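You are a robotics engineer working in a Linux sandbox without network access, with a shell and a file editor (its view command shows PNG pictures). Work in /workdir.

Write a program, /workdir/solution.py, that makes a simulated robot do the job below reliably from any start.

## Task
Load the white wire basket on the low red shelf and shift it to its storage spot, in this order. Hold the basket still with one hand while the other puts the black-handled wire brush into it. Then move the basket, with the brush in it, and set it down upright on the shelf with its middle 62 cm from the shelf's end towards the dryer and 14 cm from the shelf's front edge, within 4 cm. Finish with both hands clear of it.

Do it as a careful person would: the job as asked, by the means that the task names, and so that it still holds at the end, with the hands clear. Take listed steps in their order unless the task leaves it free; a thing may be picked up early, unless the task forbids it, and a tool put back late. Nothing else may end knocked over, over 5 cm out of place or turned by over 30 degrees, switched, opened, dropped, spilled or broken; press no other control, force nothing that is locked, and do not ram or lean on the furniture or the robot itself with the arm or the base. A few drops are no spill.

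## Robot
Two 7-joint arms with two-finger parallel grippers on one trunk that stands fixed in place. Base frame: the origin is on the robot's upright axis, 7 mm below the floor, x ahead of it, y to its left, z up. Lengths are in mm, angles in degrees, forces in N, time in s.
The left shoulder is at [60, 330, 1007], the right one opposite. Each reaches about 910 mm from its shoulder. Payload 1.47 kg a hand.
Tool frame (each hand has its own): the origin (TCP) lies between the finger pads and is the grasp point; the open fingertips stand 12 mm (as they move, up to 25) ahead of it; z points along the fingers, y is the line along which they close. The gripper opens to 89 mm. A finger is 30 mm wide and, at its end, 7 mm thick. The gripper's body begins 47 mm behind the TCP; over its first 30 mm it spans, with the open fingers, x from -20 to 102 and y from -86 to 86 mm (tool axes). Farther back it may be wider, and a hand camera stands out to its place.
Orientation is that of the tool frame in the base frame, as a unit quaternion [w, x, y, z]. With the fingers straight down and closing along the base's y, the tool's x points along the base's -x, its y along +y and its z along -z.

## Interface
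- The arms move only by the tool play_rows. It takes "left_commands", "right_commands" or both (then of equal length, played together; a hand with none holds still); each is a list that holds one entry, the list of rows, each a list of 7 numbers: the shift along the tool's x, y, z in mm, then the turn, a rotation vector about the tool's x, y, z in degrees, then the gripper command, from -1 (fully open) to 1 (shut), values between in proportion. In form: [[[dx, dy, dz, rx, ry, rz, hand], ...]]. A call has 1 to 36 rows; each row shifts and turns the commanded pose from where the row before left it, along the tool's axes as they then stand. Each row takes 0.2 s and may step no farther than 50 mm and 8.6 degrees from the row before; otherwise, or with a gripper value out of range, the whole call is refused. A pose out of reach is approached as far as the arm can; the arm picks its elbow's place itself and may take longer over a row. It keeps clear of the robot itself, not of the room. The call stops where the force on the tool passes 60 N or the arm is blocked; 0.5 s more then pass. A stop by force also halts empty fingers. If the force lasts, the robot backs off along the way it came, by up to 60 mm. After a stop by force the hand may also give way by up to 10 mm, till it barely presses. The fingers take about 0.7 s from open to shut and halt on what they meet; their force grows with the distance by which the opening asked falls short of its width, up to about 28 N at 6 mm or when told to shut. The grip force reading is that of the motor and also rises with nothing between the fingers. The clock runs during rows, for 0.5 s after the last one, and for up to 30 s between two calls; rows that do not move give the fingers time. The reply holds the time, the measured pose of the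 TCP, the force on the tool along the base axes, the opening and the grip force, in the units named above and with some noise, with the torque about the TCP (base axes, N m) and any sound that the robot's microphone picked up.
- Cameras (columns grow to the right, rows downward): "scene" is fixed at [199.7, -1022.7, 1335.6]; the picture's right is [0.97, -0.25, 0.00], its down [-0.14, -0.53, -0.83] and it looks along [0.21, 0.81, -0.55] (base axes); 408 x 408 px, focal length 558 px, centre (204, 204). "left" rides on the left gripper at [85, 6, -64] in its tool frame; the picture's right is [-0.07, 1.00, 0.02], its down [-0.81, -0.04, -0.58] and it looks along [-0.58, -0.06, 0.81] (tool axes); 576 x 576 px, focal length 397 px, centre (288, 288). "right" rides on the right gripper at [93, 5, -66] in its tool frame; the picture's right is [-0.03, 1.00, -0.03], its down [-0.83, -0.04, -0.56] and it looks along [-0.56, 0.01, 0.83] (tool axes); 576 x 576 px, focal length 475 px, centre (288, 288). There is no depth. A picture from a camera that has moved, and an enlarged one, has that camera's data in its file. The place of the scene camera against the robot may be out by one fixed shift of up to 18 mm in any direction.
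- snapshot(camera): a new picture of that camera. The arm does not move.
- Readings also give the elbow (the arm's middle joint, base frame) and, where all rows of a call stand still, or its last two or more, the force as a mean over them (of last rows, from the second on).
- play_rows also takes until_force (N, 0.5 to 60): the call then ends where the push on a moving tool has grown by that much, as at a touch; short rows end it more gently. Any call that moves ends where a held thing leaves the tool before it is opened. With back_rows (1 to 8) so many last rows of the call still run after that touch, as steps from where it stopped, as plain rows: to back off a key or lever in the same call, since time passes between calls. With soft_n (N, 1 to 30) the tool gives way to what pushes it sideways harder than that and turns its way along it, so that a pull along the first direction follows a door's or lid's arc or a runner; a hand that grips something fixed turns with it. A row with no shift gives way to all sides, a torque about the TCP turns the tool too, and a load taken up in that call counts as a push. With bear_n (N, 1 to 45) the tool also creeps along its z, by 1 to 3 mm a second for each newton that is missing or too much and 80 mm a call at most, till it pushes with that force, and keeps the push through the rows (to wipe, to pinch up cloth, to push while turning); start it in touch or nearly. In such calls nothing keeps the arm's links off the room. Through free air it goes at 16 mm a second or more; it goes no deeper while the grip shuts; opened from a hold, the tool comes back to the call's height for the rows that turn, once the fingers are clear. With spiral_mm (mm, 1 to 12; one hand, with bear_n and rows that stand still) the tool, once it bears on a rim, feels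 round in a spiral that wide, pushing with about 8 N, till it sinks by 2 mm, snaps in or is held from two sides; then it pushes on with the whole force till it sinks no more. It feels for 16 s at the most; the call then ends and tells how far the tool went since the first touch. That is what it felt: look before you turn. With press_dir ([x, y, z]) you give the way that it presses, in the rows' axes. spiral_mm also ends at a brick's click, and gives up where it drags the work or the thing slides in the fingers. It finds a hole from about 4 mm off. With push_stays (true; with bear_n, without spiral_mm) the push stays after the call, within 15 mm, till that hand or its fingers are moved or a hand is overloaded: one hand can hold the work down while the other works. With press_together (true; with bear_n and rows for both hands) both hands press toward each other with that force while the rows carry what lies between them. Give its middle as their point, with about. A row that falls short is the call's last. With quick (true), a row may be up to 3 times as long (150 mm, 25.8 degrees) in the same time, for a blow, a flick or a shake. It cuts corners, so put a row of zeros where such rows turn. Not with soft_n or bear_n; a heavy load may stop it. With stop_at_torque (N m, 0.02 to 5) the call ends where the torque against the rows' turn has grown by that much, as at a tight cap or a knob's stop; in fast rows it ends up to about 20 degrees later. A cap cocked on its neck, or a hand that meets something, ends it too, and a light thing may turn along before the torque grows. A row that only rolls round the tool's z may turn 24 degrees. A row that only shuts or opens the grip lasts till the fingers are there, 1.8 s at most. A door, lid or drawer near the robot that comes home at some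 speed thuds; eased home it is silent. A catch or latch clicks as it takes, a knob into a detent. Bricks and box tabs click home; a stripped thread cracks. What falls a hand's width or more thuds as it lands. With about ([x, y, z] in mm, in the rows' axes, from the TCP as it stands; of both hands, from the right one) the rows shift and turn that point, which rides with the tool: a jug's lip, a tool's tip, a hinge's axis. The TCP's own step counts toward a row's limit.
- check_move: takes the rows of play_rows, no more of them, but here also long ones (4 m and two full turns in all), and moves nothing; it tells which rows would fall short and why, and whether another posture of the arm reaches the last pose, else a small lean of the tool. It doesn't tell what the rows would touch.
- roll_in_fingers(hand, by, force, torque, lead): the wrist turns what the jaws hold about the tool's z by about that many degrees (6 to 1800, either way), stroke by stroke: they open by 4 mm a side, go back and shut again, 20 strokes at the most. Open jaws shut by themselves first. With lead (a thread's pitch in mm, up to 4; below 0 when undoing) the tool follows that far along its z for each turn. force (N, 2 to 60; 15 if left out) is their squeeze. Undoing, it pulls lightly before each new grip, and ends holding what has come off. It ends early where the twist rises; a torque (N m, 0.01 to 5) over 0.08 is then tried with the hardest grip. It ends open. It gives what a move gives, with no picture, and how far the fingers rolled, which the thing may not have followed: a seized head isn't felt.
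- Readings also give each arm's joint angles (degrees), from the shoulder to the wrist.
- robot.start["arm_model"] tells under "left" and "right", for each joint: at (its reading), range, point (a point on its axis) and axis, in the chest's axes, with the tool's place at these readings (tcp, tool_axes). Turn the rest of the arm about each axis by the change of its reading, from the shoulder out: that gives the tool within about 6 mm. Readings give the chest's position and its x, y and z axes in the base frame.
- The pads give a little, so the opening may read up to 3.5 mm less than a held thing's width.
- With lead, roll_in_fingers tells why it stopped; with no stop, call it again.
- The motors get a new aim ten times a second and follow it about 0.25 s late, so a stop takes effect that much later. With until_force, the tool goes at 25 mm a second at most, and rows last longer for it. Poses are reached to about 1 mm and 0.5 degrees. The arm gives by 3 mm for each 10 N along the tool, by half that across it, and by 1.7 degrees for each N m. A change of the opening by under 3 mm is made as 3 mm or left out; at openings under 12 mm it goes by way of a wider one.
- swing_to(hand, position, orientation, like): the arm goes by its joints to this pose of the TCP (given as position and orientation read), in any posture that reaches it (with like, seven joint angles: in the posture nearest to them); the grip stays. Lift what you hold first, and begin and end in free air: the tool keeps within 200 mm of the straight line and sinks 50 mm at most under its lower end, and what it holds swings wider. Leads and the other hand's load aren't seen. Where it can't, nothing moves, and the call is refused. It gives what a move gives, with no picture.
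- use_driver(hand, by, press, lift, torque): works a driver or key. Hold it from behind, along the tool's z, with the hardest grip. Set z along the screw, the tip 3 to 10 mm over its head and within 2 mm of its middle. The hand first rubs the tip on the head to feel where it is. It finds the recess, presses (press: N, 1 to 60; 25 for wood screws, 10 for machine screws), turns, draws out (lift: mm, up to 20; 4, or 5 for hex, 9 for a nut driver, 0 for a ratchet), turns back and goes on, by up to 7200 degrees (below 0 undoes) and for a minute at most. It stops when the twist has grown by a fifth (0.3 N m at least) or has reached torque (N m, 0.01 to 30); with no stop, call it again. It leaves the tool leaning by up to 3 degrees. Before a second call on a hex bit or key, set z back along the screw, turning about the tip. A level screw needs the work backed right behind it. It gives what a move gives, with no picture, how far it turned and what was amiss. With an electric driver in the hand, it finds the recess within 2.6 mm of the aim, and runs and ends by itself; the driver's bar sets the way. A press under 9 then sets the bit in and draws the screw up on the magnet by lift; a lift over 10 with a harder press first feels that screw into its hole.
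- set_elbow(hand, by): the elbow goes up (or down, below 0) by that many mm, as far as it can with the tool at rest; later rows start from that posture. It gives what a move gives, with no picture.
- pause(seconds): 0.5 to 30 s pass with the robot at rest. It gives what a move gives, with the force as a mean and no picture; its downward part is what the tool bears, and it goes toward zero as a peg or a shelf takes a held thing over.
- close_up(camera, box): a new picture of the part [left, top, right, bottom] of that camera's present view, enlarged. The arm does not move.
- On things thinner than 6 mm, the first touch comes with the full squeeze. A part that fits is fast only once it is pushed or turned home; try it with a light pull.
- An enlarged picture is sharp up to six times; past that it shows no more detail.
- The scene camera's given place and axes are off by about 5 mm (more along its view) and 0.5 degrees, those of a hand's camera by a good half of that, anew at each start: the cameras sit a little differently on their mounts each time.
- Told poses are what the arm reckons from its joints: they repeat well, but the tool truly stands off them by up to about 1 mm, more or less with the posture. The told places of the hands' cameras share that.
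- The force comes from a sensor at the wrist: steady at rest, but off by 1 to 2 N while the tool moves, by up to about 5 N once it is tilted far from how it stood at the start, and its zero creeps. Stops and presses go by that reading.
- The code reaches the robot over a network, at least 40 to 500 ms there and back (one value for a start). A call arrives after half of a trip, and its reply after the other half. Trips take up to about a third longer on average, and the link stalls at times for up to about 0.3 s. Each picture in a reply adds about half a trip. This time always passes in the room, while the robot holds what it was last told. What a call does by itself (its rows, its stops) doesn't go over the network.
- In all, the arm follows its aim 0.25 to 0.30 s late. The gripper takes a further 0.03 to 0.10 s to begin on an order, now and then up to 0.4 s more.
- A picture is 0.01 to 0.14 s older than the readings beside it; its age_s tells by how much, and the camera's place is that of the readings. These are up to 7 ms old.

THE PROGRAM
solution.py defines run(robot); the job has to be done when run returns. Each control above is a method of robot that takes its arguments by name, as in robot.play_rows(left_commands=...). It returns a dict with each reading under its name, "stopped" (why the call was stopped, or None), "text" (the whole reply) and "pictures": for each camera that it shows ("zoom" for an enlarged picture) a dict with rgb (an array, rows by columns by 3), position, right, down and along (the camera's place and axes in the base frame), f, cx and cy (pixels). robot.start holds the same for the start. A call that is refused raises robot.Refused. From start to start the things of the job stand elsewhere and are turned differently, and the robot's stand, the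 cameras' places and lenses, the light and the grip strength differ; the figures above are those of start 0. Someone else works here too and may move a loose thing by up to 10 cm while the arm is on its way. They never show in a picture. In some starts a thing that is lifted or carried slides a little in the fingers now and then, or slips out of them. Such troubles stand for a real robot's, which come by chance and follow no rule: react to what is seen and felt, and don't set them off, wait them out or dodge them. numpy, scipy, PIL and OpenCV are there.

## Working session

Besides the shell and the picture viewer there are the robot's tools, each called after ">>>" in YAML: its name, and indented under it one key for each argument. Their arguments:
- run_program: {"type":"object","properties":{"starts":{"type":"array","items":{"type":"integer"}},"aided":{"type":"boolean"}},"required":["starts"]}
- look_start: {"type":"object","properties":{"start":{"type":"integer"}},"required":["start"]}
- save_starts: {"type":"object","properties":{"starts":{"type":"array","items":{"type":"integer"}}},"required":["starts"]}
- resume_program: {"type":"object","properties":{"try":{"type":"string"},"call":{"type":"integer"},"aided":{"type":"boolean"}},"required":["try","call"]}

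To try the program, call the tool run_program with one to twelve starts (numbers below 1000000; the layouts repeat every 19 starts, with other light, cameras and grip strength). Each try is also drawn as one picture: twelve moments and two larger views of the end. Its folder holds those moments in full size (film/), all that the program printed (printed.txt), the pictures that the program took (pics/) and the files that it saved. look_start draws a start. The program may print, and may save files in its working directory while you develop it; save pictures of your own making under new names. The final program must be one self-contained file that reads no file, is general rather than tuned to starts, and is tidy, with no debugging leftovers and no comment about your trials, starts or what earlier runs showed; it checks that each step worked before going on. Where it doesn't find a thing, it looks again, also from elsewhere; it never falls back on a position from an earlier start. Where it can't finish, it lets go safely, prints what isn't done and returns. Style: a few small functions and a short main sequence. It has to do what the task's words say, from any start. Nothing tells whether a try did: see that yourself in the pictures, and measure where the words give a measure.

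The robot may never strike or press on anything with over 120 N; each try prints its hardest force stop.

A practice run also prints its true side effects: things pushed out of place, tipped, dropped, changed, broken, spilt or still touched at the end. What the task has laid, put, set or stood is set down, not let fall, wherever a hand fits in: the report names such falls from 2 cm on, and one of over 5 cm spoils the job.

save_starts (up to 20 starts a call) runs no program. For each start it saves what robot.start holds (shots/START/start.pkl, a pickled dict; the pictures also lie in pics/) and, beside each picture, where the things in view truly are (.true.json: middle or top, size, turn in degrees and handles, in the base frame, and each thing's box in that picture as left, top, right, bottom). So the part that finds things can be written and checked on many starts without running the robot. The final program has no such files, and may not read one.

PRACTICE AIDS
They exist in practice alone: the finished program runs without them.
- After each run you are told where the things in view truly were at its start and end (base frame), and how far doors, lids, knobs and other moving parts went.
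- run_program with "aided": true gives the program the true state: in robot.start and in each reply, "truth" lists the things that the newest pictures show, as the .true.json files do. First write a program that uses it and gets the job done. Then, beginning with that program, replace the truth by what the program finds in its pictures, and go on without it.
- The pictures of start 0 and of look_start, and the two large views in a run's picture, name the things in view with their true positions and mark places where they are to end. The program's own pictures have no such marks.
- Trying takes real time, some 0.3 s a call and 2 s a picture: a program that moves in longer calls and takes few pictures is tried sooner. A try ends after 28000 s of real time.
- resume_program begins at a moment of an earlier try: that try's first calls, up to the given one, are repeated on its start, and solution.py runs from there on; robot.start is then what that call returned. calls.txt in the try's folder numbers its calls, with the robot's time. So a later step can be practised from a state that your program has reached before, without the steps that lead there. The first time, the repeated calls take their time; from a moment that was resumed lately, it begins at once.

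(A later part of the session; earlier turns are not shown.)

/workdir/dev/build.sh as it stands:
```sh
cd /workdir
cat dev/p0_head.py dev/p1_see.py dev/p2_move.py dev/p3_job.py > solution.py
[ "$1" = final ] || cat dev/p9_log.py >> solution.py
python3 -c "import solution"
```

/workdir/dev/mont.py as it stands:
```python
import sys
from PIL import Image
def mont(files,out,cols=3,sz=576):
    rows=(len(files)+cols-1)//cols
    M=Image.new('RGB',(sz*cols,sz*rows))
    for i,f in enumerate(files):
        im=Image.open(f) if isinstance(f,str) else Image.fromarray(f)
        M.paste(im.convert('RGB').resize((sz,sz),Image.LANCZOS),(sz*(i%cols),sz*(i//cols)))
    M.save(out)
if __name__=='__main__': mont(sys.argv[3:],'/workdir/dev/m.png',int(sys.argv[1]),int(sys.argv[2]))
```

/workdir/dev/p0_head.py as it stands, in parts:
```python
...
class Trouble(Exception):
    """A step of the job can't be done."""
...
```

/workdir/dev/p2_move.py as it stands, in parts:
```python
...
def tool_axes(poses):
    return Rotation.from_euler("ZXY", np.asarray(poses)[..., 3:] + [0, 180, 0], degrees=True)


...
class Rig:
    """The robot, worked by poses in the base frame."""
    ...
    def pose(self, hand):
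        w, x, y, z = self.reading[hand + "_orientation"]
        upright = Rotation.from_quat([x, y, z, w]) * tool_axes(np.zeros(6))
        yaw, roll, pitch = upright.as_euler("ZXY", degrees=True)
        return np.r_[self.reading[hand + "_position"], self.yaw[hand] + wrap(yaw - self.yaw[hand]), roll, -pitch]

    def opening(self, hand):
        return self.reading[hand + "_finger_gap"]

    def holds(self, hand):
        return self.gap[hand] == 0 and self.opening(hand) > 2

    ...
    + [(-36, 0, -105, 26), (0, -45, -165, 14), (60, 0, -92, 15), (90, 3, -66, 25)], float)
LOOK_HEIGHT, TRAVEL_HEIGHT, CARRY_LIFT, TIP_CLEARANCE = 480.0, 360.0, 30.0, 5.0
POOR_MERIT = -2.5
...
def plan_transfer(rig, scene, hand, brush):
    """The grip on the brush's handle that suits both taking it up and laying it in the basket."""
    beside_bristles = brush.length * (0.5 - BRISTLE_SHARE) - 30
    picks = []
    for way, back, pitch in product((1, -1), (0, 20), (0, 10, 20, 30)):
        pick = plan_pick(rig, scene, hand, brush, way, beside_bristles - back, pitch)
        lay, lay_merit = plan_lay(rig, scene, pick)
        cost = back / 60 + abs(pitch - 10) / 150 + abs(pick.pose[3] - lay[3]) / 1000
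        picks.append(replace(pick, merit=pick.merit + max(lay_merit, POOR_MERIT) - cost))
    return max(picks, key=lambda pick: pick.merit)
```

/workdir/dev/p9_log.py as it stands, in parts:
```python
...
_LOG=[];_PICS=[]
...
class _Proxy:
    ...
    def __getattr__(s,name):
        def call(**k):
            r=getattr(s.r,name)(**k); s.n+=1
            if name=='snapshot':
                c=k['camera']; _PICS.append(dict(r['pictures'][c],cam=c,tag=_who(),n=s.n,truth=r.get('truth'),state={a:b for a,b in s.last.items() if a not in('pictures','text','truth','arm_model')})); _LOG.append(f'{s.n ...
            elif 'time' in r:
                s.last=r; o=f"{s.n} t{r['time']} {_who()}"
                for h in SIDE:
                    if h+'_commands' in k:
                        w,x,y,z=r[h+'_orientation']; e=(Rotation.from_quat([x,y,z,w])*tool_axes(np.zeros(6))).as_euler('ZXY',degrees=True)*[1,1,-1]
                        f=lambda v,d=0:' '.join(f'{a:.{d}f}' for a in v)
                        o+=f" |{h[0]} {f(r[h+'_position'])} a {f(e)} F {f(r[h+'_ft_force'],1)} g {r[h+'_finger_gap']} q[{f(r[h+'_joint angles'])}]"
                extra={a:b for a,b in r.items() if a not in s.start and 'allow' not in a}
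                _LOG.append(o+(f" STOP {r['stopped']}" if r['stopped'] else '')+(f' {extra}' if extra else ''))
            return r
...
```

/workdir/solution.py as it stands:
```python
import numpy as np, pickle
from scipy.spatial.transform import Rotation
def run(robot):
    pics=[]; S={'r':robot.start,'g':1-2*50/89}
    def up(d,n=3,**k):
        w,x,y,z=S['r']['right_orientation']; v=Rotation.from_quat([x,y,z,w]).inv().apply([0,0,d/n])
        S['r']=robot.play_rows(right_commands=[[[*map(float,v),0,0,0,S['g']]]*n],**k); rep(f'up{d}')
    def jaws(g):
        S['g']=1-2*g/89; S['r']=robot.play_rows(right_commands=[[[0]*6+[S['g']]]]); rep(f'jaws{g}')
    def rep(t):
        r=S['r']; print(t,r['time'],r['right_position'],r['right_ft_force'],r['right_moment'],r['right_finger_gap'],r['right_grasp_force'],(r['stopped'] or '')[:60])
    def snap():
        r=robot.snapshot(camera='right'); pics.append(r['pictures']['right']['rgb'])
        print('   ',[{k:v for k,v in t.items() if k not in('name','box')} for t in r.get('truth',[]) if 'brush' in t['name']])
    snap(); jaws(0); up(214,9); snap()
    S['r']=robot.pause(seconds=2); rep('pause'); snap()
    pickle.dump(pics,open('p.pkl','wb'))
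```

>>> resume_program:
  try: "009_start0"
  call: 35
  aided: true

```text
start 0: the program ran to its end; ended at 80 s after 6 calls; force stops 0; side effects: rack scraper is still touched; freezer basket is still touched; picture: runs/012_start0/film.png
truly, at the start (base frame, mm): wire brush middle [474.0, -263.0, 486.0], turned 79.0 degrees; freezer basket middle [483.0, 119.0, 562.0], turned -170.0 degrees; low red shelf top [500.0, -369.0, 477.0], turned -3.0 degrees; wood filler tube middle [547.0, -462.0, 621.0], turned -49.0 degrees; stir stick middle [417.0, -558.0, 614.0], turned 2.0 degrees; stir stick middle [410.0, -550.0, 598.0], turned -6.0 degrees; painters caulk tube middle [555.0, -590.0, 621.0], turned -106.0 degrees
truly, at the end (base frame, mm): wire brush middle [477.0, -264.0, 700.0], turned 79.0 degrees; freezer basket middle [481.0, 118.0, 562.0], turned -171.0 degrees; low red shelf top [500.0, -369.0, 477.0], turned -3.0 degrees; wood filler tube middle [547.0, -462.0, 621.0], turned -49.0 degrees; stir stick middle [417.0, -558.0, 614.0], turned 2.0 degrees; stir stick middle [410.0, -550.0, 598.0], turned -6.0 degrees; stir stick middle [414.0, -554.0, 605.0], turned -2.0 degrees; pine board middle [547.0, 508.0, 423.0], turned -93.0 degrees; enamel paint can middle [414.0, -530.0, 536.0], turned -83.0 degrees; painters caulk tube middle [555.0, -590.0, 621.0], turned -106.0 degrees; walnut batten middle [598.0, 558.0, 443.0], turned -93.0 degrees; bed rail middle [586.0, 601.0, 427.0], turned -93.0 degrees; shelf rail middle [565.0, 649.0, 436.0], turned -93.0 degrees
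    [{'centre': [474.0, -263.0, 486.0], 'size': [190.0, 43.0, 18.0], 'yaw': 79.0, 'tilt': 0, 'foot_top_z': [477.0, 495.0]}]
jaws0 72.9 [486.2, -279.6, 506.5] [0.6, -0.2, -0.3] [0.11, 0.08, 0.04] 18.2 27.7 
up214 75.6 [485.9, -280.7, 721.1] [0.6, -0.5, -1.3] [0.04, 0.08, 0.04] 18.2 27.8 
    [{'centre': [477.0, -264.0, 700.0], 'size': [190.0, 43.0, 18.0], 'yaw': 79.0, 'tilt': 0, 'foot_top_z': [691.0, 709.0]}]
pause 79.0 [486.2, -280.7, 720.7] [0.4, -0.2, -1.1] [0.0, 0.04, 0.03] 18.2 28.2 
    [{'centre': [477.0, -264.0, 700.0], 'size': [190.0, 43.0, 18.0], 'yaw': 79.0, 'tilt': 0, 'foot_top_z': [691.0, 709.0]}]
```

>>> resume_program:
  try: "009_start0"
  call: 35
  aided: false

```text
start 0: the program ran to its end; ended at 80 s after 6 calls; force stops 0; side effects: rack scraper is still touched; freezer basket is still touched; picture: runs/013_start0/film.png
truly, at the start (base frame, mm): wire brush middle [474.0, -263.0, 486.0], turned 79.0 degrees; freezer basket middle [483.0, 119.0, 562.0], turned -170.0 degrees; low red shelf top [500.0, -369.0, 477.0], turned -3.0 degrees; wood filler tube middle [547.0, -462.0, 621.0], turned -49.0 degrees; stir stick middle [417.0, -558.0, 614.0], turned 2.0 degrees; stir stick middle [410.0, -550.0, 598.0], turned -6.0 degrees; painters caulk tube middle [555.0, -590.0, 621.0], turned -106.0 degrees
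truly, at the end (base frame, mm): wire brush middle [477.0, -264.0, 700.0], turned 79.0 degrees; freezer basket middle [481.0, 118.0, 562.0], turned -171.0 degrees; low red shelf top [500.0, -369.0, 477.0], turned -3.0 degrees; wood filler tube middle [547.0, -462.0, 621.0], turned -49.0 degrees; stir stick middle [417.0, -558.0, 614.0], turned 2.0 degrees; stir stick middle [410.0, -550.0, 598.0], turned -6.0 degrees; stir stick middle [414.0, -554.0, 605.0], turned -2.0 degrees; pine board middle [547.0, 508.0, 423.0], turned -93.0 degrees; enamel paint can middle [414.0, -530.0, 536.0], turned -83.0 degrees; painters caulk tube middle [555.0, -590.0, 621.0], turned -106.0 degrees; walnut batten middle [598.0, 558.0, 443.0], turned -93.0 degrees; bed rail middle [586.0, 601.0, 427.0], turned -93.0 degrees; shelf rail middle [565.0, 649.0, 436.0], turned -93.0 degrees
    []
jaws0 72.9 [486.2, -279.6, 506.5] [0.5, 0.0, 0.4] [0.1, 0.1, 0.05] 18.2 27.7 
up214 75.7 [485.8, -280.3, 721.5] [0.7, -0.2, -1.4] [0.0, 0.08, 0.03] 18.2 27.8 
    []
pause 79.1 [485.8, -280.3, 721.2] [0.5, -0.2, -1.2] [-0.01, 0.06, 0.04] 18.2 28.2 
    []
```

```bash
cd /workdir && python3 - <<'E'
import re
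s=open('dev/p2_move.py').read()
s=s.replace("480.0, 360.0, 30.0, 5.0","480.0, 360.0, 30.0, 2.0")
s=s.replace("abs(pitch - 10) / 150","pitch / 60")
open('dev/p2_move.py','w').write(s)
s=open('dev/p9_log.py').read()
s=s.replace("extra={a:b for a,b in r.items() if a not in s.start and 'allow' not in a}","extra=r.get('heard')")
s=s.replace("""f" STOP {r['stopped']}\"""","""f" STOP {r['stopped'][11:62]}\"""")
open('dev/p9_log.py','w').write(s)
E
sh dev/build.sh
```

```text
(no output)
```

>>> run_program:
  starts: [0,1,8,14]

```text
start 0: the program ran to its end; ended at 634 s after 318 calls; force stops 0; side effects: rack scraper was dropped, not set down; wire brush was let fall 9 cm into its place; picture: runs/014_start0/film.png
truly, at the start (base frame, mm): wire brush middle [474.0, -263.0, 486.0], turned 79.0 degrees; freezer basket middle [483.0, 119.0, 562.0], turned -170.0 degrees; low red shelf top [500.0, -369.0, 477.0], turned -3.0 degrees; wood filler tube middle [547.0, -462.0, 621.0], turned -49.0 degrees; stir stick middle [417.0, -558.0, 614.0], turned 2.0 degrees; stir stick middle [410.0, -550.0, 598.0], turned -6.0 degrees; painters caulk tube middle [555.0, -590.0, 621.0], turned -106.0 degrees
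truly, at the end (base frame, mm): wire brush middle [521.0, -169.0, 486.0], turned 51.0 degrees; freezer basket middle [484.0, 117.0, 562.0], turned -169.0 degrees; low red shelf top [500.0, -369.0, 477.0], turned -3.0 degrees; wood filler tube middle [547.0, -462.0, 621.0], turned -49.0 degrees
truly, parts that move: caulking gun trigger turns from 0 (shut) to 20 (open) degrees: -0 at the start, -0 to -0 on the way, -0 at the end
Not done: the brush could not be laid in the basket

start 1: the program ran to its end; ended at 123 s after 66 calls; force stops 0; side effects: none; picture: runs/014_start1/film.png
truly, at the start (base frame, mm): wire brush middle [477.0, -400.0, 475.0], turned -21.0 degrees; freezer basket middle [532.0, 64.0, 550.0], turned -28.0 degrees; low red shelf top [506.0, -419.0, 466.0], turned -5.0 degrees; stir stick middle [415.0, -604.0, 604.0], turned 0.0 degrees; stir stick middle [411.0, -600.0, 595.0], turned -4.0 degrees; stir stick middle [408.0, -595.0, 588.0], turned -8.0 degrees; fire stop tube middle [505.0, -686.0, 620.0], turned -78.0 degrees; enamel paint can middle [413.0, -576.0, 526.0], turned -85.0 degrees; caulking gun trigger middle [345.0, -712.0, 495.0], turned to -0.0 degrees (shut 0.0, open 20.0); wood filler tube middle [532.0, -506.0, 620.0], turned -119.0 degrees; painters caulk tube middle [572.0, -615.0, 620.0], turned -61.0 degrees; caulking gun middle [357.0, -761.0, 495.0], turned -19.0 degrees; interior paint can middle [438.0, -1010.0, 754.0], turned -103.0 degrees; used caulk cartridge middle [381.0, -828.0, 491.0], turned -19.0 degrees
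truly, at the end (base frame, mm): wire brush middle [524.0, -194.0, 481.0], turned 67.0 degrees; freezer basket middle [527.0, -198.0, 550.0], turned -4.0 degrees; low red shelf top [506.0, -419.0, 466.0], turned -5.0 degrees; wood filler tube middle [532.0, -506.0, 620.0], turned -119.0 degrees
truly, parts that move: caulking gun trigger turns from 0 (shut) to 20 (open) degrees: -0 at the start, -0 to -0 on the way, -0 at the end
Done: the basket stands at its storage spot with the brush in it.

start 8: the program ran to its end; ended at 124 s after 66 calls; force stops 0; side effects: none; picture: runs/014_start8/film.png
truly, at the start (base frame, mm): wire brush middle [539.0, -74.0, 485.0], turned -172.0 degrees; freezer basket middle [499.0, 345.0, 561.0], turned -2.0 degrees; low red shelf top [553.0, -281.0, 476.0], turned 3.0 degrees; wood filler tube middle [616.0, -342.0, 627.0], turned -81.0 degrees
truly, at the end (base frame, mm): wire brush middle [521.0, -47.0, 491.0], turned 113.0 degrees; freezer basket middle [541.0, -65.0, 561.0], turned 3.0 degrees; low red shelf top [553.0, -281.0, 476.0], turned 3.0 degrees; wood filler tube middle [616.0, -342.0, 627.0], turned -81.0 degrees
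truly, parts that move: caulking gun trigger turns from 0 (shut) to 20 (open) degrees: -0 at the start, -0 to -0 on the way, -0 at the end
Done: the basket stands at its storage spot with the brush in it.

start 14: the program ran to its end; ended at 668 s after 320 calls; force stops 0; side effects: none; picture: runs/014_start14/film.png
truly, at the start (base frame, mm): wire brush middle [283.0, -515.0, 478.0], turned 106.0 degrees; freezer basket middle [616.0, -209.0, 553.0], turned -37.0 degrees; low red shelf top [227.0, -634.0, 469.0], turned -41.0 degrees; stir stick middle [45.0, -731.0, 605.0], turned -36.0 degrees; stir stick middle [44.0, -725.0, 595.0], turned -40.0 degrees; stir stick middle [44.0, -719.0, 589.0], turned -44.0 degrees; painters caulk tube middle [152.0, -842.0, 613.0], turned -177.0 degrees; wood filler tube middle [211.0, -786.0, 613.0], turned -89.0 degrees; fire stop tube middle [25.0, -888.0, 613.0], turned -150.0 degrees; enamel paint can middle [60.0, -707.0, 528.0], turned -121.0 degrees; caulking gun trigger middle [-76.0, -776.0, 498.0], turned to -0.0 degrees (shut 0.0, open 20.0); caulking gun middle [-95.0, -823.0, 498.0], turned -55.0 degrees; interior paint can middle [-139.0, -1051.0, 757.0], turned -141.0 degrees; used caulk cartridge middle [-115.0, -890.0, 494.0], turned -55.0 degrees
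truly, at the end (base frame, mm): wire brush middle [566.0, -300.0, 484.0], turned -2.0 degrees; freezer basket middle [622.0, -206.0, 553.0], turned -34.0 degrees; low red shelf top [227.0, -634.0, 469.0], turned -41.0 degrees
truly, parts that move: caulking gun trigger turns from 0 (shut) to 20 (open) degrees: -0 at the start, -0 to -0 on the way, -0 at the end
Not done: the brush could not be laid in the basket
```

```bash
cd /workdir && grep -E "STOP|thud|jaws<take_brush.* g 1|lay_brush|carry_brush" runs/014_start0/log.txt | sed -E 's/ q\[[^]]*\]//g' | cut -c1-170 | head -70
```

```text
34 t68.2 touch_down<take_brush |r 485 -289 500 a 78 -0 0 F 0.2 -0.2 -0.2 g 50.2 STOP row 10 (right hand): the force on the tool changed 
37 t71.4 jaws<take_brush |r 485 -289 502 a 78 -0 -0 F -0.5 0.2 3.3 g 18.2
38 t74.1 rise_to<carry_brush |r 484 -289 720 a 78 -0 -0 F 0.3 0.0 -1.2 g 18.2
39 t75.9 carry_brush<put_brush_in |r 485 -190 720 a 78 -0 -0 F 0.3 -0.1 -1.1 g 18.2
40 t78.0 travel<carry_brush |r 485 -93 720 a 78 -0 -0 F 0.3 -0.3 -0.5 g 0.0 STOP row 4 (right hand): the held thing left the tool; t
41 t79.4 touch_down<let_go |l 454 302 632 a 9 -2 14 F -0.2 -0.3 -0.1 g 14.5 STOP row 2 (left hand): the force on the tool changed by
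65 t129.9 touch_down<take_brush |r 498 -181 500 a 51 0 -0 F 0.1 -0.1 -0.2 g 49.5 STOP row 10 (right hand): the force on the tool changed 
75 t150.0 touch_down<take_brush |r 499 -182 500 a 51 0 -0 F -0.4 0.1 1.1 g 49.5 STOP row 10 (right hand): the force on the tool changed 
85 t170.0 touch_down<take_brush |r 497 -182 500 a 52 0 -0 F 0.1 -0.1 -0.3 g 49.5 STOP row 10 (right hand): the force on the tool changed 
95 t189.8 touch_down<take_brush |r 497 -183 500 a 52 0 0 F 0.3 -0.1 -0.2 g 49.5 STOP row 10 (right hand): the force on the tool changed 
105 t209.5 touch_down<take_brush |r 498 -181 500 a 52 -0 -0 F 0.5 0.0 0.0 g 50.2 STOP row 10 (right hand): the force on the tool changed 
108 t212.5 touch_down<let_go |l 454 301 632 a 9 -3 13 F 0.6 1.0 -0.6 g 14.5 STOP row 2 (left hand): the force on the tool changed by
132 t263.2 touch_down<take_brush |r 497 -183 500 a 51 0 0 F 0.4 0.0 0.1 g 50.2 STOP row 10 (right hand): the force on the tool changed 
142 t283.2 touch_down<take_brush |r 498 -182 500 a 51 0 0 F 0.1 0.0 -0.3 g 49.5 STOP row 10 (right hand): the force on the tool changed 
152 t303.2 touch_down<take_brush |r 497 -182 500 a 52 0 0 F -0.6 -0.2 1.0 g 49.5 STOP row 10 (right hand): the force on the tool changed 
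162 t323.0 touch_down<take_brush |r 496 -182 500 a 52 -0 -0 F 0.1 -0.4 0.2 g 49.5 STOP row 10 (right hand): the force on the tool changed 
172 t342.6 touch_down<take_brush |r 500 -179 500 a 52 -0 -0 F -0.1 0.0 -0.1 g 50.2 STOP row 10 (right hand): the force on the tool changed 
175 t345.5 touch_down<let_go |l 454 301 632 a 9 -3 13 F 1.8 1.2 -0.3 g 13.9 STOP row 2 (left hand): the force on the tool changed by
199 t396.0 touch_down<take_brush |r 497 -183 500 a 51 0 0 F -0.6 -0.4 1.2 g 49.5 STOP row 10 (right hand): the force on the tool changed 
209 t416.0 touch_down<take_brush |r 498 -181 500 a 51 0 -0 F 0.2 0.0 -0.5 g 49.5 STOP row 10 (right hand): the force on the tool changed 
219 t436.1 touch_down<take_brush |r 497 -183 500 a 52 0 -0 F -0.3 -0.4 -0.1 g 49.5 STOP row 11 (right hand): the force on the tool changed 
229 t456.5 touch_down<take_brush |r 498 -182 500 a 51 -0 -0 F -0.5 -0.4 0.6 g 50.2 STOP row 10 (right hand): the force on the tool changed 
239 t476.2 touch_down<take_brush |r 497 -183 500 a 51 -0 0 F 0.2 -0.4 0.0 g 50.2 STOP row 10 (right hand): the force on the tool changed 
242 t479.4 touch_down<let_go |l 454 300 630 a 10 -3 13 F 1.0 0.8 -0.7 g 14.5 STOP row 3 (left hand): the force on the tool changed by
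266 t531.0 touch_down<take_brush |r 497 -182 500 a 51 -0 -0 F 0.1 -0.3 0.4 g 50.2 STOP row 10 (right hand): the force on the tool changed 
276 t550.7 touch_down<take_brush |r 499 -181 500 a 52 0 -0 F -0.5 -0.7 0.6 g 50.2 STOP row 10 (right hand): the force on the tool changed 
286 t571.1 touch_down<take_brush |r 498 -181 500 a 52 0 -0 F 0.2 -0.1 -0.3 g 49.5 STOP row 10 (right hand): the force on the tool changed 
296 t591.5 touch_down<take_brush |r 497 -182 500 a 51 -0 -0 F -0.3 -0.2 -0.2 g 50.2 STOP row 10 (right hand): the force on the tool changed 
306 t611.7 touch_down<take_brush |r 497 -181 500 a 51 -0 -0 F -0.3 -0.4 0.1 g 50.2 STOP row 10 (right hand): the force on the tool changed 
309 t614.8 touch_down<let_go |l 452 300 631 a 11 -3 13 F 1.4 1.7 -0.9 g 14.5 STOP row 3 (left hand): the force on the tool changed by
```

View /workdir/runs/014_start1/film.png

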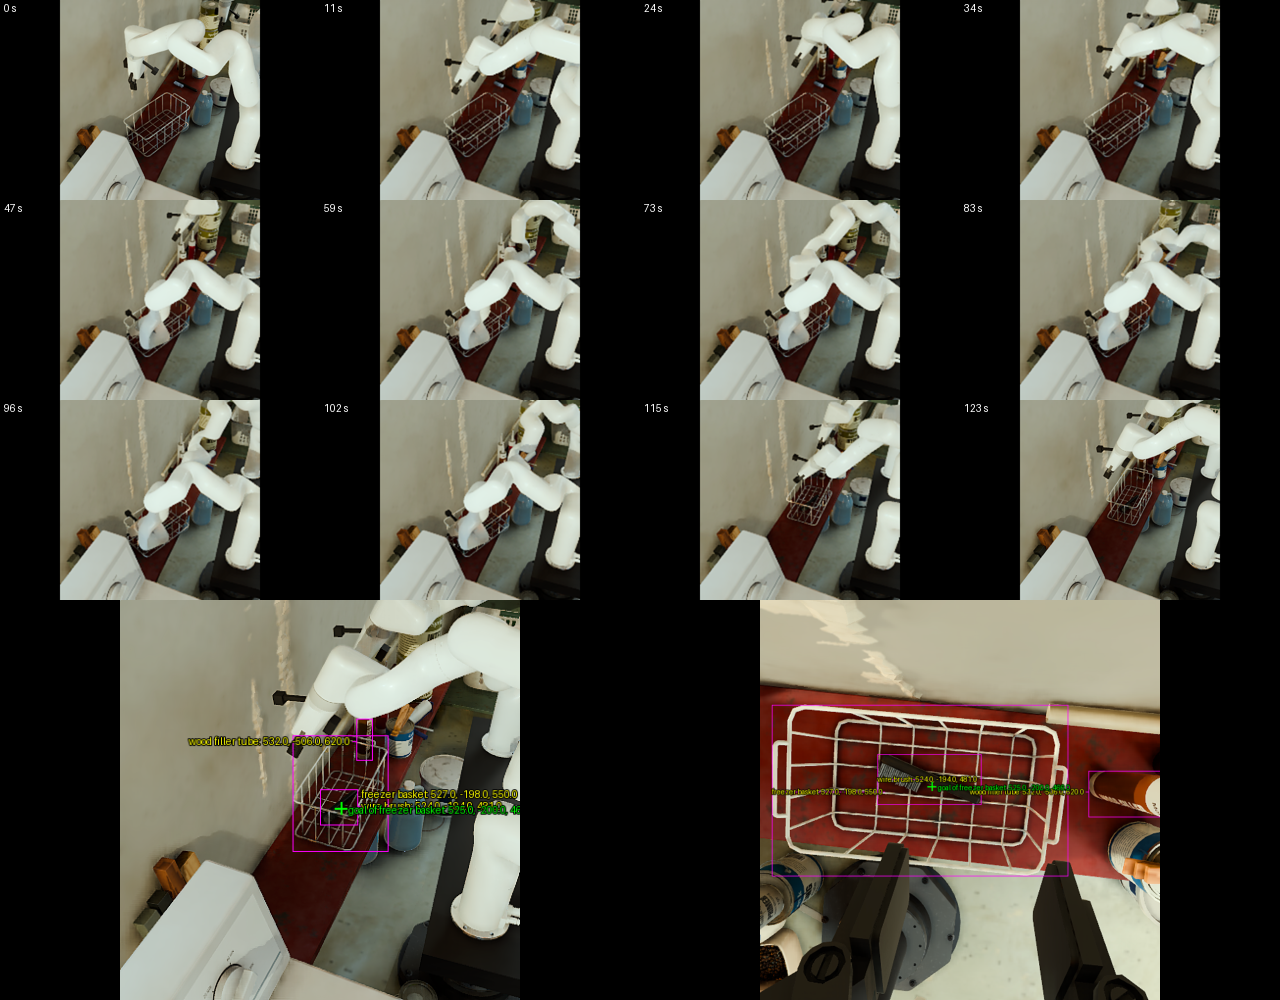

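```bash
cd /workdir && cat > dev/lg.sh <<'E'
# usage: lg.sh run from to
awk -v a=$2 -v b=$3 '/^[0-9]/{n=$1} n>=a&&n<=b' /workdir/runs/$1/log.txt | sed -E "$( [ -n "$Q" ] || echo 's/ q\[[^]]*\]//g;') s/[()]//g; s/  +/ /g; s/the force on the tool changed.*/force/; s/, size=[^]]*\]//" | cut -c1-220
E
sh dev/lg.sh 014_start0 59 68; echo; sh dev/lg.sh 014_start14 17 62
```

```text
59 t116.7 travel<take_brush |r 504 -174 837 a 51 0 -0 F 0.4 -0.1 -0.4 g 49.5
60 snap right #19 look<take_brush
 fit_brush Brush[ 504.9, -171.9, 487.3], yaw=51.29, length=171.97, side=-1, 1.82
 fit_brush Brush[ 502.9, -175.2, 487.3], yaw=-129.55, length=171.94, side=0, 1.60
 fit_brush Brush[ 498.2, -192.1, 487.3], yaw=38.94, length=172.97, side=1, 1.23
 plan_transfer 'right', [ 496.9, -181.8, 499.8, 51.3, 0. , 0. ], -0.26
61 t120.4 travel<take_brush |r 496 -181 838 a 51 -0 0 F 0.2 -0.3 0.0 g 49.5
62 t123.9 take_brush<put_brush_in |r 496 -181 554 a 52 0 0 F 0.0 -0.4 -0.5 g 49.5
63 snap right #20 look<brush_stays
 fit_brush Brush[ 506. , -169.9, 487.3], yaw=51.86, length=171.97, side=-1, 1.48
64 t127.0 take_brush<put_brush_in |r 497 -182 515 a 51 0 0 F 0.1 0.1 -0.3 g 49.5
65 t129.9 touch_down<take_brush |r 498 -181 500 a 51 0 -0 F 0.1 -0.1 -0.2 g 49.5 STOP row 10 right hand: force
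66 t131.2 lift<take_brush |r 498 -181 502 a 51 -0 0 F 0.2 -0.1 -0.3 g 49.5
67 snap right #21 look<brush_stays
 fit_brush Brush[ 505.7, -169.7, 487.3], yaw=51.30, length=171.97, side=-1, 0.82
68 t135.6 rise_to<travel |r 498 -182 838 a 51 0 0 F 0.3 -0.2 -0.3 g 49.5

17 t39.5 jaws<take_end |l 571 -233 951 a -41 -0 25 F 0.2 0.2 0.2 g 50.0
18 t42.4 travel<take_end |l 728 -59 832 a -37 0 35 F 0.3 -0.2 0.1 g 50.0
19 t44.5 travel<take_end |l 728 -59 696 a -36 -0 35 F 0.5 0.1 -0.2 g 50.0
20 snap left #10 look<take_end
 fit_basket Basket[ 616.8, -207.8, 474.7], yaw=-36.63, 0.73
21 t47.0 take_end<put_brush_in |l 728 -60 677 a -37 0 35 F 0.4 0.2 -0.1 g 50.0
22 t50.1 take_end<put_brush_in |l 727 -58 627 a -37 0 35 F 0.6 -0.1 0.0 g 50.0
23 snap left #11 look<take_end
 fit_basket Basket[ 616.5, -208.3, 474.8], yaw=-36.60, 0.70
24 t52.2 jaws<take_end |l 726 -59 627 a -37 -1 35 F 0.5 0.1 0.4 g 14.4
25 t53.8 jaws<take_brush |r 320 -519 952 a -41 0 25 F -0.1 0.3 0.1 g 50.0
26 t59.3 travel<take_brush |r 299 -523 831 a 105 0 -0 F -0.3 0.3 0.0 g 50.0
27 snap right #12 look<take_brush
 fit_brush Brush[ 286.8, -522.8, 480.8], yaw=117.00, length=174.24, side=-1, 1.28
 fit_brush Brush[ 295.7, -519.6, 480.8], yaw=-73.93, length=172.12, side=0, 1.59
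 fit_brush Brush[ 295.8, -517.1, 480.8], yaw=105.49, length=174.14, side=1, 1.87
 plan_transfer 'right', [ 299.1, -529.2, 493.3, 105.5, 0. , 0. ], -0.17
28 t63.4 travel<take_brush |r 299 -529 831 a 106 0 -0 F -0.3 0.6 0.0 g 50.0
29 t66.8 take_brush<put_brush_in |r 299 -529 548 a 105 -0 0 F -0.1 0.1 0.0 g 50.0
30 snap right #13 look<brush_stays
 fit_brush Brush[ 294.9, -521.1, 480.8], yaw=105.63, length=174.14, side=1, 1.68
31 t69.9 take_brush<put_brush_in |r 300 -529 508 a 106 -0 0 F -0.3 0.4 0.2 g 50.0
32 t73.0 touch_down<take_brush |r 300 -529 492 a 106 -0 0 F -0.4 0.0 0.8 g 50.0 STOP row 11 right hand: force
33 t74.1 lift<take_brush |r 300 -529 494 a 106 -0 0 F -0.2 0.2 0.3 g 50.0
34 snap right #14 look<brush_stays
 fit_brush Brush[ 294.1, -519.5, 480.8], yaw=105.69, length=174.14, side=1, 1.63
35 t76.2 jaws<take_brush |r 300 -529 494 a 106 -0 0 F 0.0 0.3 1.7 g 18.0
36 t79.1 rise_to<carry_brush |r 300 -528 713 a 106 -0 0 F -0.2 -0.1 -0.9 g 18.0
37 t80.8 carry_brush<put_brush_in |r 378 -450 712 a 106 -0 0 F 0.0 0.2 -0.6 g 18.0
38 t84.2 travel<carry_brush |r 611 -216 714 a 34 -0 -0 F -0.3 0.2 -0.7 g 18.0
39 t85.4 travel<carry_brush |r 610 -216 713 a 33 0 -0 F -0.2 0.2 -0.8 g 18.0
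40 t87.2 lay_brush<put_brush_in |r 611 -216 638 a 33 0 0 F -0.3 0.2 -0.2 g 0.0 STOP row 5 right hand: the held thing left the tool; t
41 t88.4 lift<lay_brush |r 611 -216 640 a 33 0 0 F -0.3 0.2 0.2 g 0.0
42 t89.8 jaws<lay_brush |r 611 -216 640 a 33 0 0 F -0.2 0.1 0.1 g 38.0
43 t91.3 touch_down<let_go |l 726 -58 627 a -36 -2 35 F 0.8 -0.3 0.0 g 14.4 STOP row 3 left hand: force
44 t92.8 jaws<let_go |l 726 -58 627 a -36 -1 35 F 0.2 -0.3 -0.2 g 50.0 |r 611 -216 640 a 33 0 0 F -0.3 0.3 0.3 g 50.0
45 t95.7 rise_to<stand_back |l 727 -58 831 a -36 -1 35 F 0.6 -0.5 0.4 g 50.0 |r 610 -216 831 a 33 0 0 F 0.0 0.4 0.2 g 50.0
46 t98.4 rise_to<travel |r 611 -216 950 a 33 0 0 F -0.2 0.2 0.2 g 50.0
47 t103.1 travel<stand_back |r 322 -518 952 a -41 0 25 F 0.1 0.7 0.2 g 50.0
48 t105.1 rise_to<travel |l 727 -58 951 a -36 -1 35 F 0.7 -0.4 0.2 g 50.0
49 t108.0 travel<stand_back |l 572 -233 952 a -41 -0 25 F 0.1 -0.3 0.1 g 50.0
50 snap left #15 look<look_around
51 snap right #16 look<look_around
 fit_basket Basket[ 619. , -207.7, 474.7], yaw=-36.03, 0.93
 fit_brush Brush[ 634.9, -206. , 480.8], yaw=61.03, length=185.99, side=-1, 1.04
 fit_brush Brush[ 631.8, -206.4, 480.8], yaw=-144.45, length=192.74, side=0, 1.15
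 fit_brush Brush[ 630.2, -207.5, 480.8], yaw=35.64, length=192.65, side=1, 1.41
 plan_transfer 'left', [ 605.2, -225.4, 506.5, 35.6, -24. , 10. ], -57.96
 plan_transfer 'right', [ 621.4, -213.8, 493.3, 35.6, 0. , 0. ], -0.24
52 t114.0 jaws<take_end |l 572 -232 952 a -41 -0 25 F 0.1 -0.1 0.3 g 50.0
53 t117.1 travel<take_end |l 729 -58 832 a -36 0 35 F 0.6 -0.2 0.0 g 50.0
54 t119.2 travel<take_end |l 727 -57 696 a -36 0 35 F 0.1 -0.1 0.0 g 50.0
55 snap left #17 look<take_end
 fit_basket Basket[ 618.3, -208.2, 474.6], yaw=-35.91, 0.74
56 t122.2 take_end<put_brush_in |l 728 -59 678 a -36 -0 35 F 0.3 -0.3 -0.1 g 50.0
57 t126.2 take_end<put_brush_in |l 728 -58 625 a -36 0 35 F 0.1 -0.1 0.2 g 50.0
58 snap left #18 look<take_end
 fit_basket Basket[ 618.6, -208.3, 474.8], yaw=-35.94, 0.70
59 t128.4 jaws<take_end |l 728 -59 626 a -36 -0 35 F -0.2 -1.1 0.0 g 14.8
60 t129.5 jaws<take_brush |r 322 -518 952 a -41 0 25 F -0.1 0.4 0.1 g 50.0
61 t134.5 travel<take_brush |r 621 -214 831 a 36 -0 0 F -0.3 0.6 0.4 g 50.0
62 snap right #19 look<take_brush
 fit_brush Brush[ 616.4, -206.1, 480.8], yaw=46.17, length=182.19, side=-1, 1.08
 fit_brush Brush[ 623.7, -213.5, 480.8], yaw=-144.66, length=177.58, side=0, 1.31
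 fit_brush Brush[ 626.4, -211.3, 480.8], yaw=35.53, length=176.64, side=1, 1.56
 plan_transfer 'right', [ 616.3, -218.5, 493.3, 35.5, 0. , 0. ], -0.22
```

```bash
cd /workdir && sh dev/lg.sh 014_start14 63 71; python3 - <<'E'
import pickle,sys
sys.path.insert(0,'dev')
from mont import mont
P=pickle.load(open('runs/014_start0/pics.pkl','rb')); Q=pickle.load(open('runs/014_start14/pics.pkl','rb'))
mont([P[i]['rgb'] for i in(19,20,21)]+[Q[i]['rgb'] for i in(19,20,21)],'dev/m.png',3,480)
E
```

```text
63 t138.4 travel<take_brush |r 615 -219 832 a 36 -0 0 F -0.1 0.6 0.7 g 50.0
64 t141.9 take_brush<put_brush_in |r 615 -218 548 a 36 0 -0 F 0.1 0.3 0.5 g 50.0
65 snap right #20 look<brush_stays
 fit_brush Brush[ 625. , -211.2, 480.8], yaw=35.62, length=176.64, side=1, 1.35
66 t145.1 take_brush<put_brush_in |r 616 -218 510 a 36 0 -0 F -0.2 0.3 0.4 g 50.0
67 t147.6 touch_down<take_brush |r 616 -218 497 a 36 0 -0 F -0.1 0.6 0.8 g 50.0 STOP row 8 right hand: force
68 t148.7 lift<take_brush |r 616 -218 500 a 36 0 -0 F -0.2 0.5 0.2 g 50.0
69 snap right #21 look<brush_stays
 fit_brush Brush[ 623. , -214.1, 480.8], yaw=36.26, length=176.64, side=1, 0.85
70 t153.0 rise_to<travel |r 615 -219 831 a 36 0 -0 F -0.2 0.4 0.3 g 50.0
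71 t154.2 travel<take_brush |r 617 -219 831 a 35 0 -0 F -0.5 0.6 0.2 g 50.0
```

View /workdir/dev/m.png

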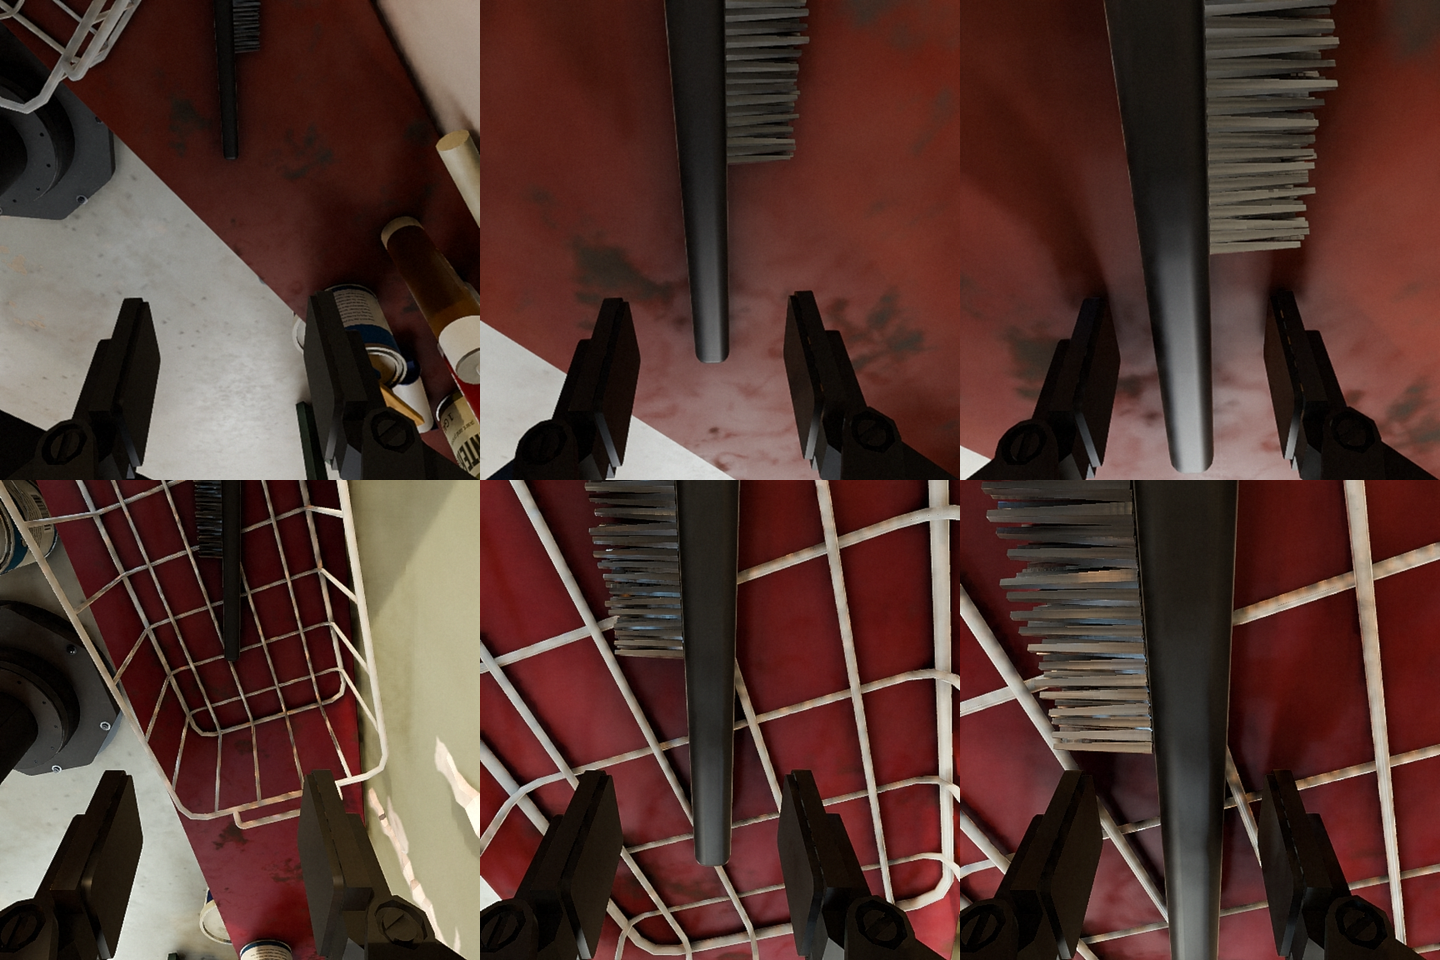

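```bash
cd /workdir && sh dev/build.sh && cat > dev/p8_watch.py <<'E'

_follow=Rig.follow
def _watch(self,paths,**o):
    h='right'
    if not(h in paths and self.holds(h) and self.opening(h)>16) or o: return _follow(self,paths,**o)
    p=paths[h]
    for i in range(0,len(p)-1,2):
        ok=_follow(self,{h:p[i:i+3]})
        r=self.robot.snapshot(camera=h)
        for t in r.get('truth',[]):
            if 'brush' in t['name']:
                q=self.pose(h); _LOG.append(f"    INHAND {tool_axes(q).inv().apply(t['centre']-q[:3])} tilt {t['tilt']} grip {self.reading[h+'_grasp_force']} M {self.reading[h+'_moment']}")
        if self.reading['stopped']: raise Trouble('lost')
    return ok
Rig.follow=_watch
def shift_basket(rig,scene): pass
E
cat dev/p8_watch.py >> solution.py
```

```text
(no output)
```

>>> run_program:
  starts: [0,14]
  aided: true

```text
start 0: the program ran to its end; ended at 89 s after 46 calls; force stops 0; side effects: none; picture: runs/015_start0/film.png
truly, at the start (base frame, mm): wire brush middle [474.0, -263.0, 486.0], turned 79.0 degrees; freezer basket middle [483.0, 119.0, 562.0], turned -170.0 degrees; low red shelf top [500.0, -369.0, 477.0], turned -3.0 degrees; wood filler tube middle [547.0, -462.0, 621.0], turned -49.0 degrees; stir stick middle [417.0, -558.0, 614.0], turned 2.0 degrees; stir stick middle [410.0, -550.0, 598.0], turned -6.0 degrees; painters caulk tube middle [555.0, -590.0, 621.0], turned -106.0 degrees
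truly, at the end (base frame, mm): wire brush middle [476.0, -263.0, 486.0], turned 78.0 degrees; freezer basket middle [480.0, 118.0, 562.0], turned -171.0 degrees; low red shelf top [500.0, -369.0, 477.0], turned -3.0 degrees; wood filler tube middle [547.0, -462.0, 621.0], turned -49.0 degrees; stir stick middle [417.0, -558.0, 614.0], turned 2.0 degrees; stir stick middle [414.0, -554.0, 605.0], turned -2.0 degrees; stir stick middle [410.0, -550.0, 598.0], turned -6.0 degrees
truly, parts that move: caulking gun trigger turns from 0 (shut) to 20 (open) degrees: -0 at the start, -0 to -0 on the way, -0 at the end
Not done: lost

start 14: the program ran to its end; ended at 105 s after 60 calls; force stops 0; side effects: none; picture: runs/015_start14/film.png
truly, at the start (base frame, mm): wire brush middle [283.0, -515.0, 478.0], turned 106.0 degrees; freezer basket middle [616.0, -209.0, 553.0], turned -37.0 degrees; low red shelf top [227.0, -634.0, 469.0], turned -41.0 degrees; stir stick middle [45.0, -731.0, 605.0], turned -36.0 degrees; stir stick middle [44.0, -725.0, 595.0], turned -40.0 degrees; stir stick middle [44.0, -719.0, 589.0], turned -44.0 degrees; painters caulk tube middle [152.0, -842.0, 613.0], turned -177.0 degrees; wood filler tube middle [211.0, -786.0, 613.0], turned -89.0 degrees; fire stop tube middle [25.0, -888.0, 613.0], turned -150.0 degrees; enamel paint can middle [60.0, -707.0, 528.0], turned -121.0 degrees; caulking gun trigger middle [-76.0, -776.0, 498.0], turned to -0.0 degrees (shut 0.0, open 20.0); caulking gun middle [-95.0, -823.0, 498.0], turned -55.0 degrees; interior paint can middle [-139.0, -1051.0, 757.0], turned -141.0 degrees; used caulk cartridge middle [-115.0, -890.0, 494.0], turned -55.0 degrees
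truly, at the end (base frame, mm): wire brush middle [542.0, -247.0, 484.0], turned 81.0 degrees; freezer basket middle [616.0, -209.0, 553.0], turned -36.0 degrees; low red shelf top [227.0, -634.0, 469.0], turned -41.0 degrees
truly, parts that move: caulking gun trigger turns from 0 (shut) to 20 (open) degrees: -0 at the start, -0 to -0 on the way, -0 at the end
Not done: lost
```

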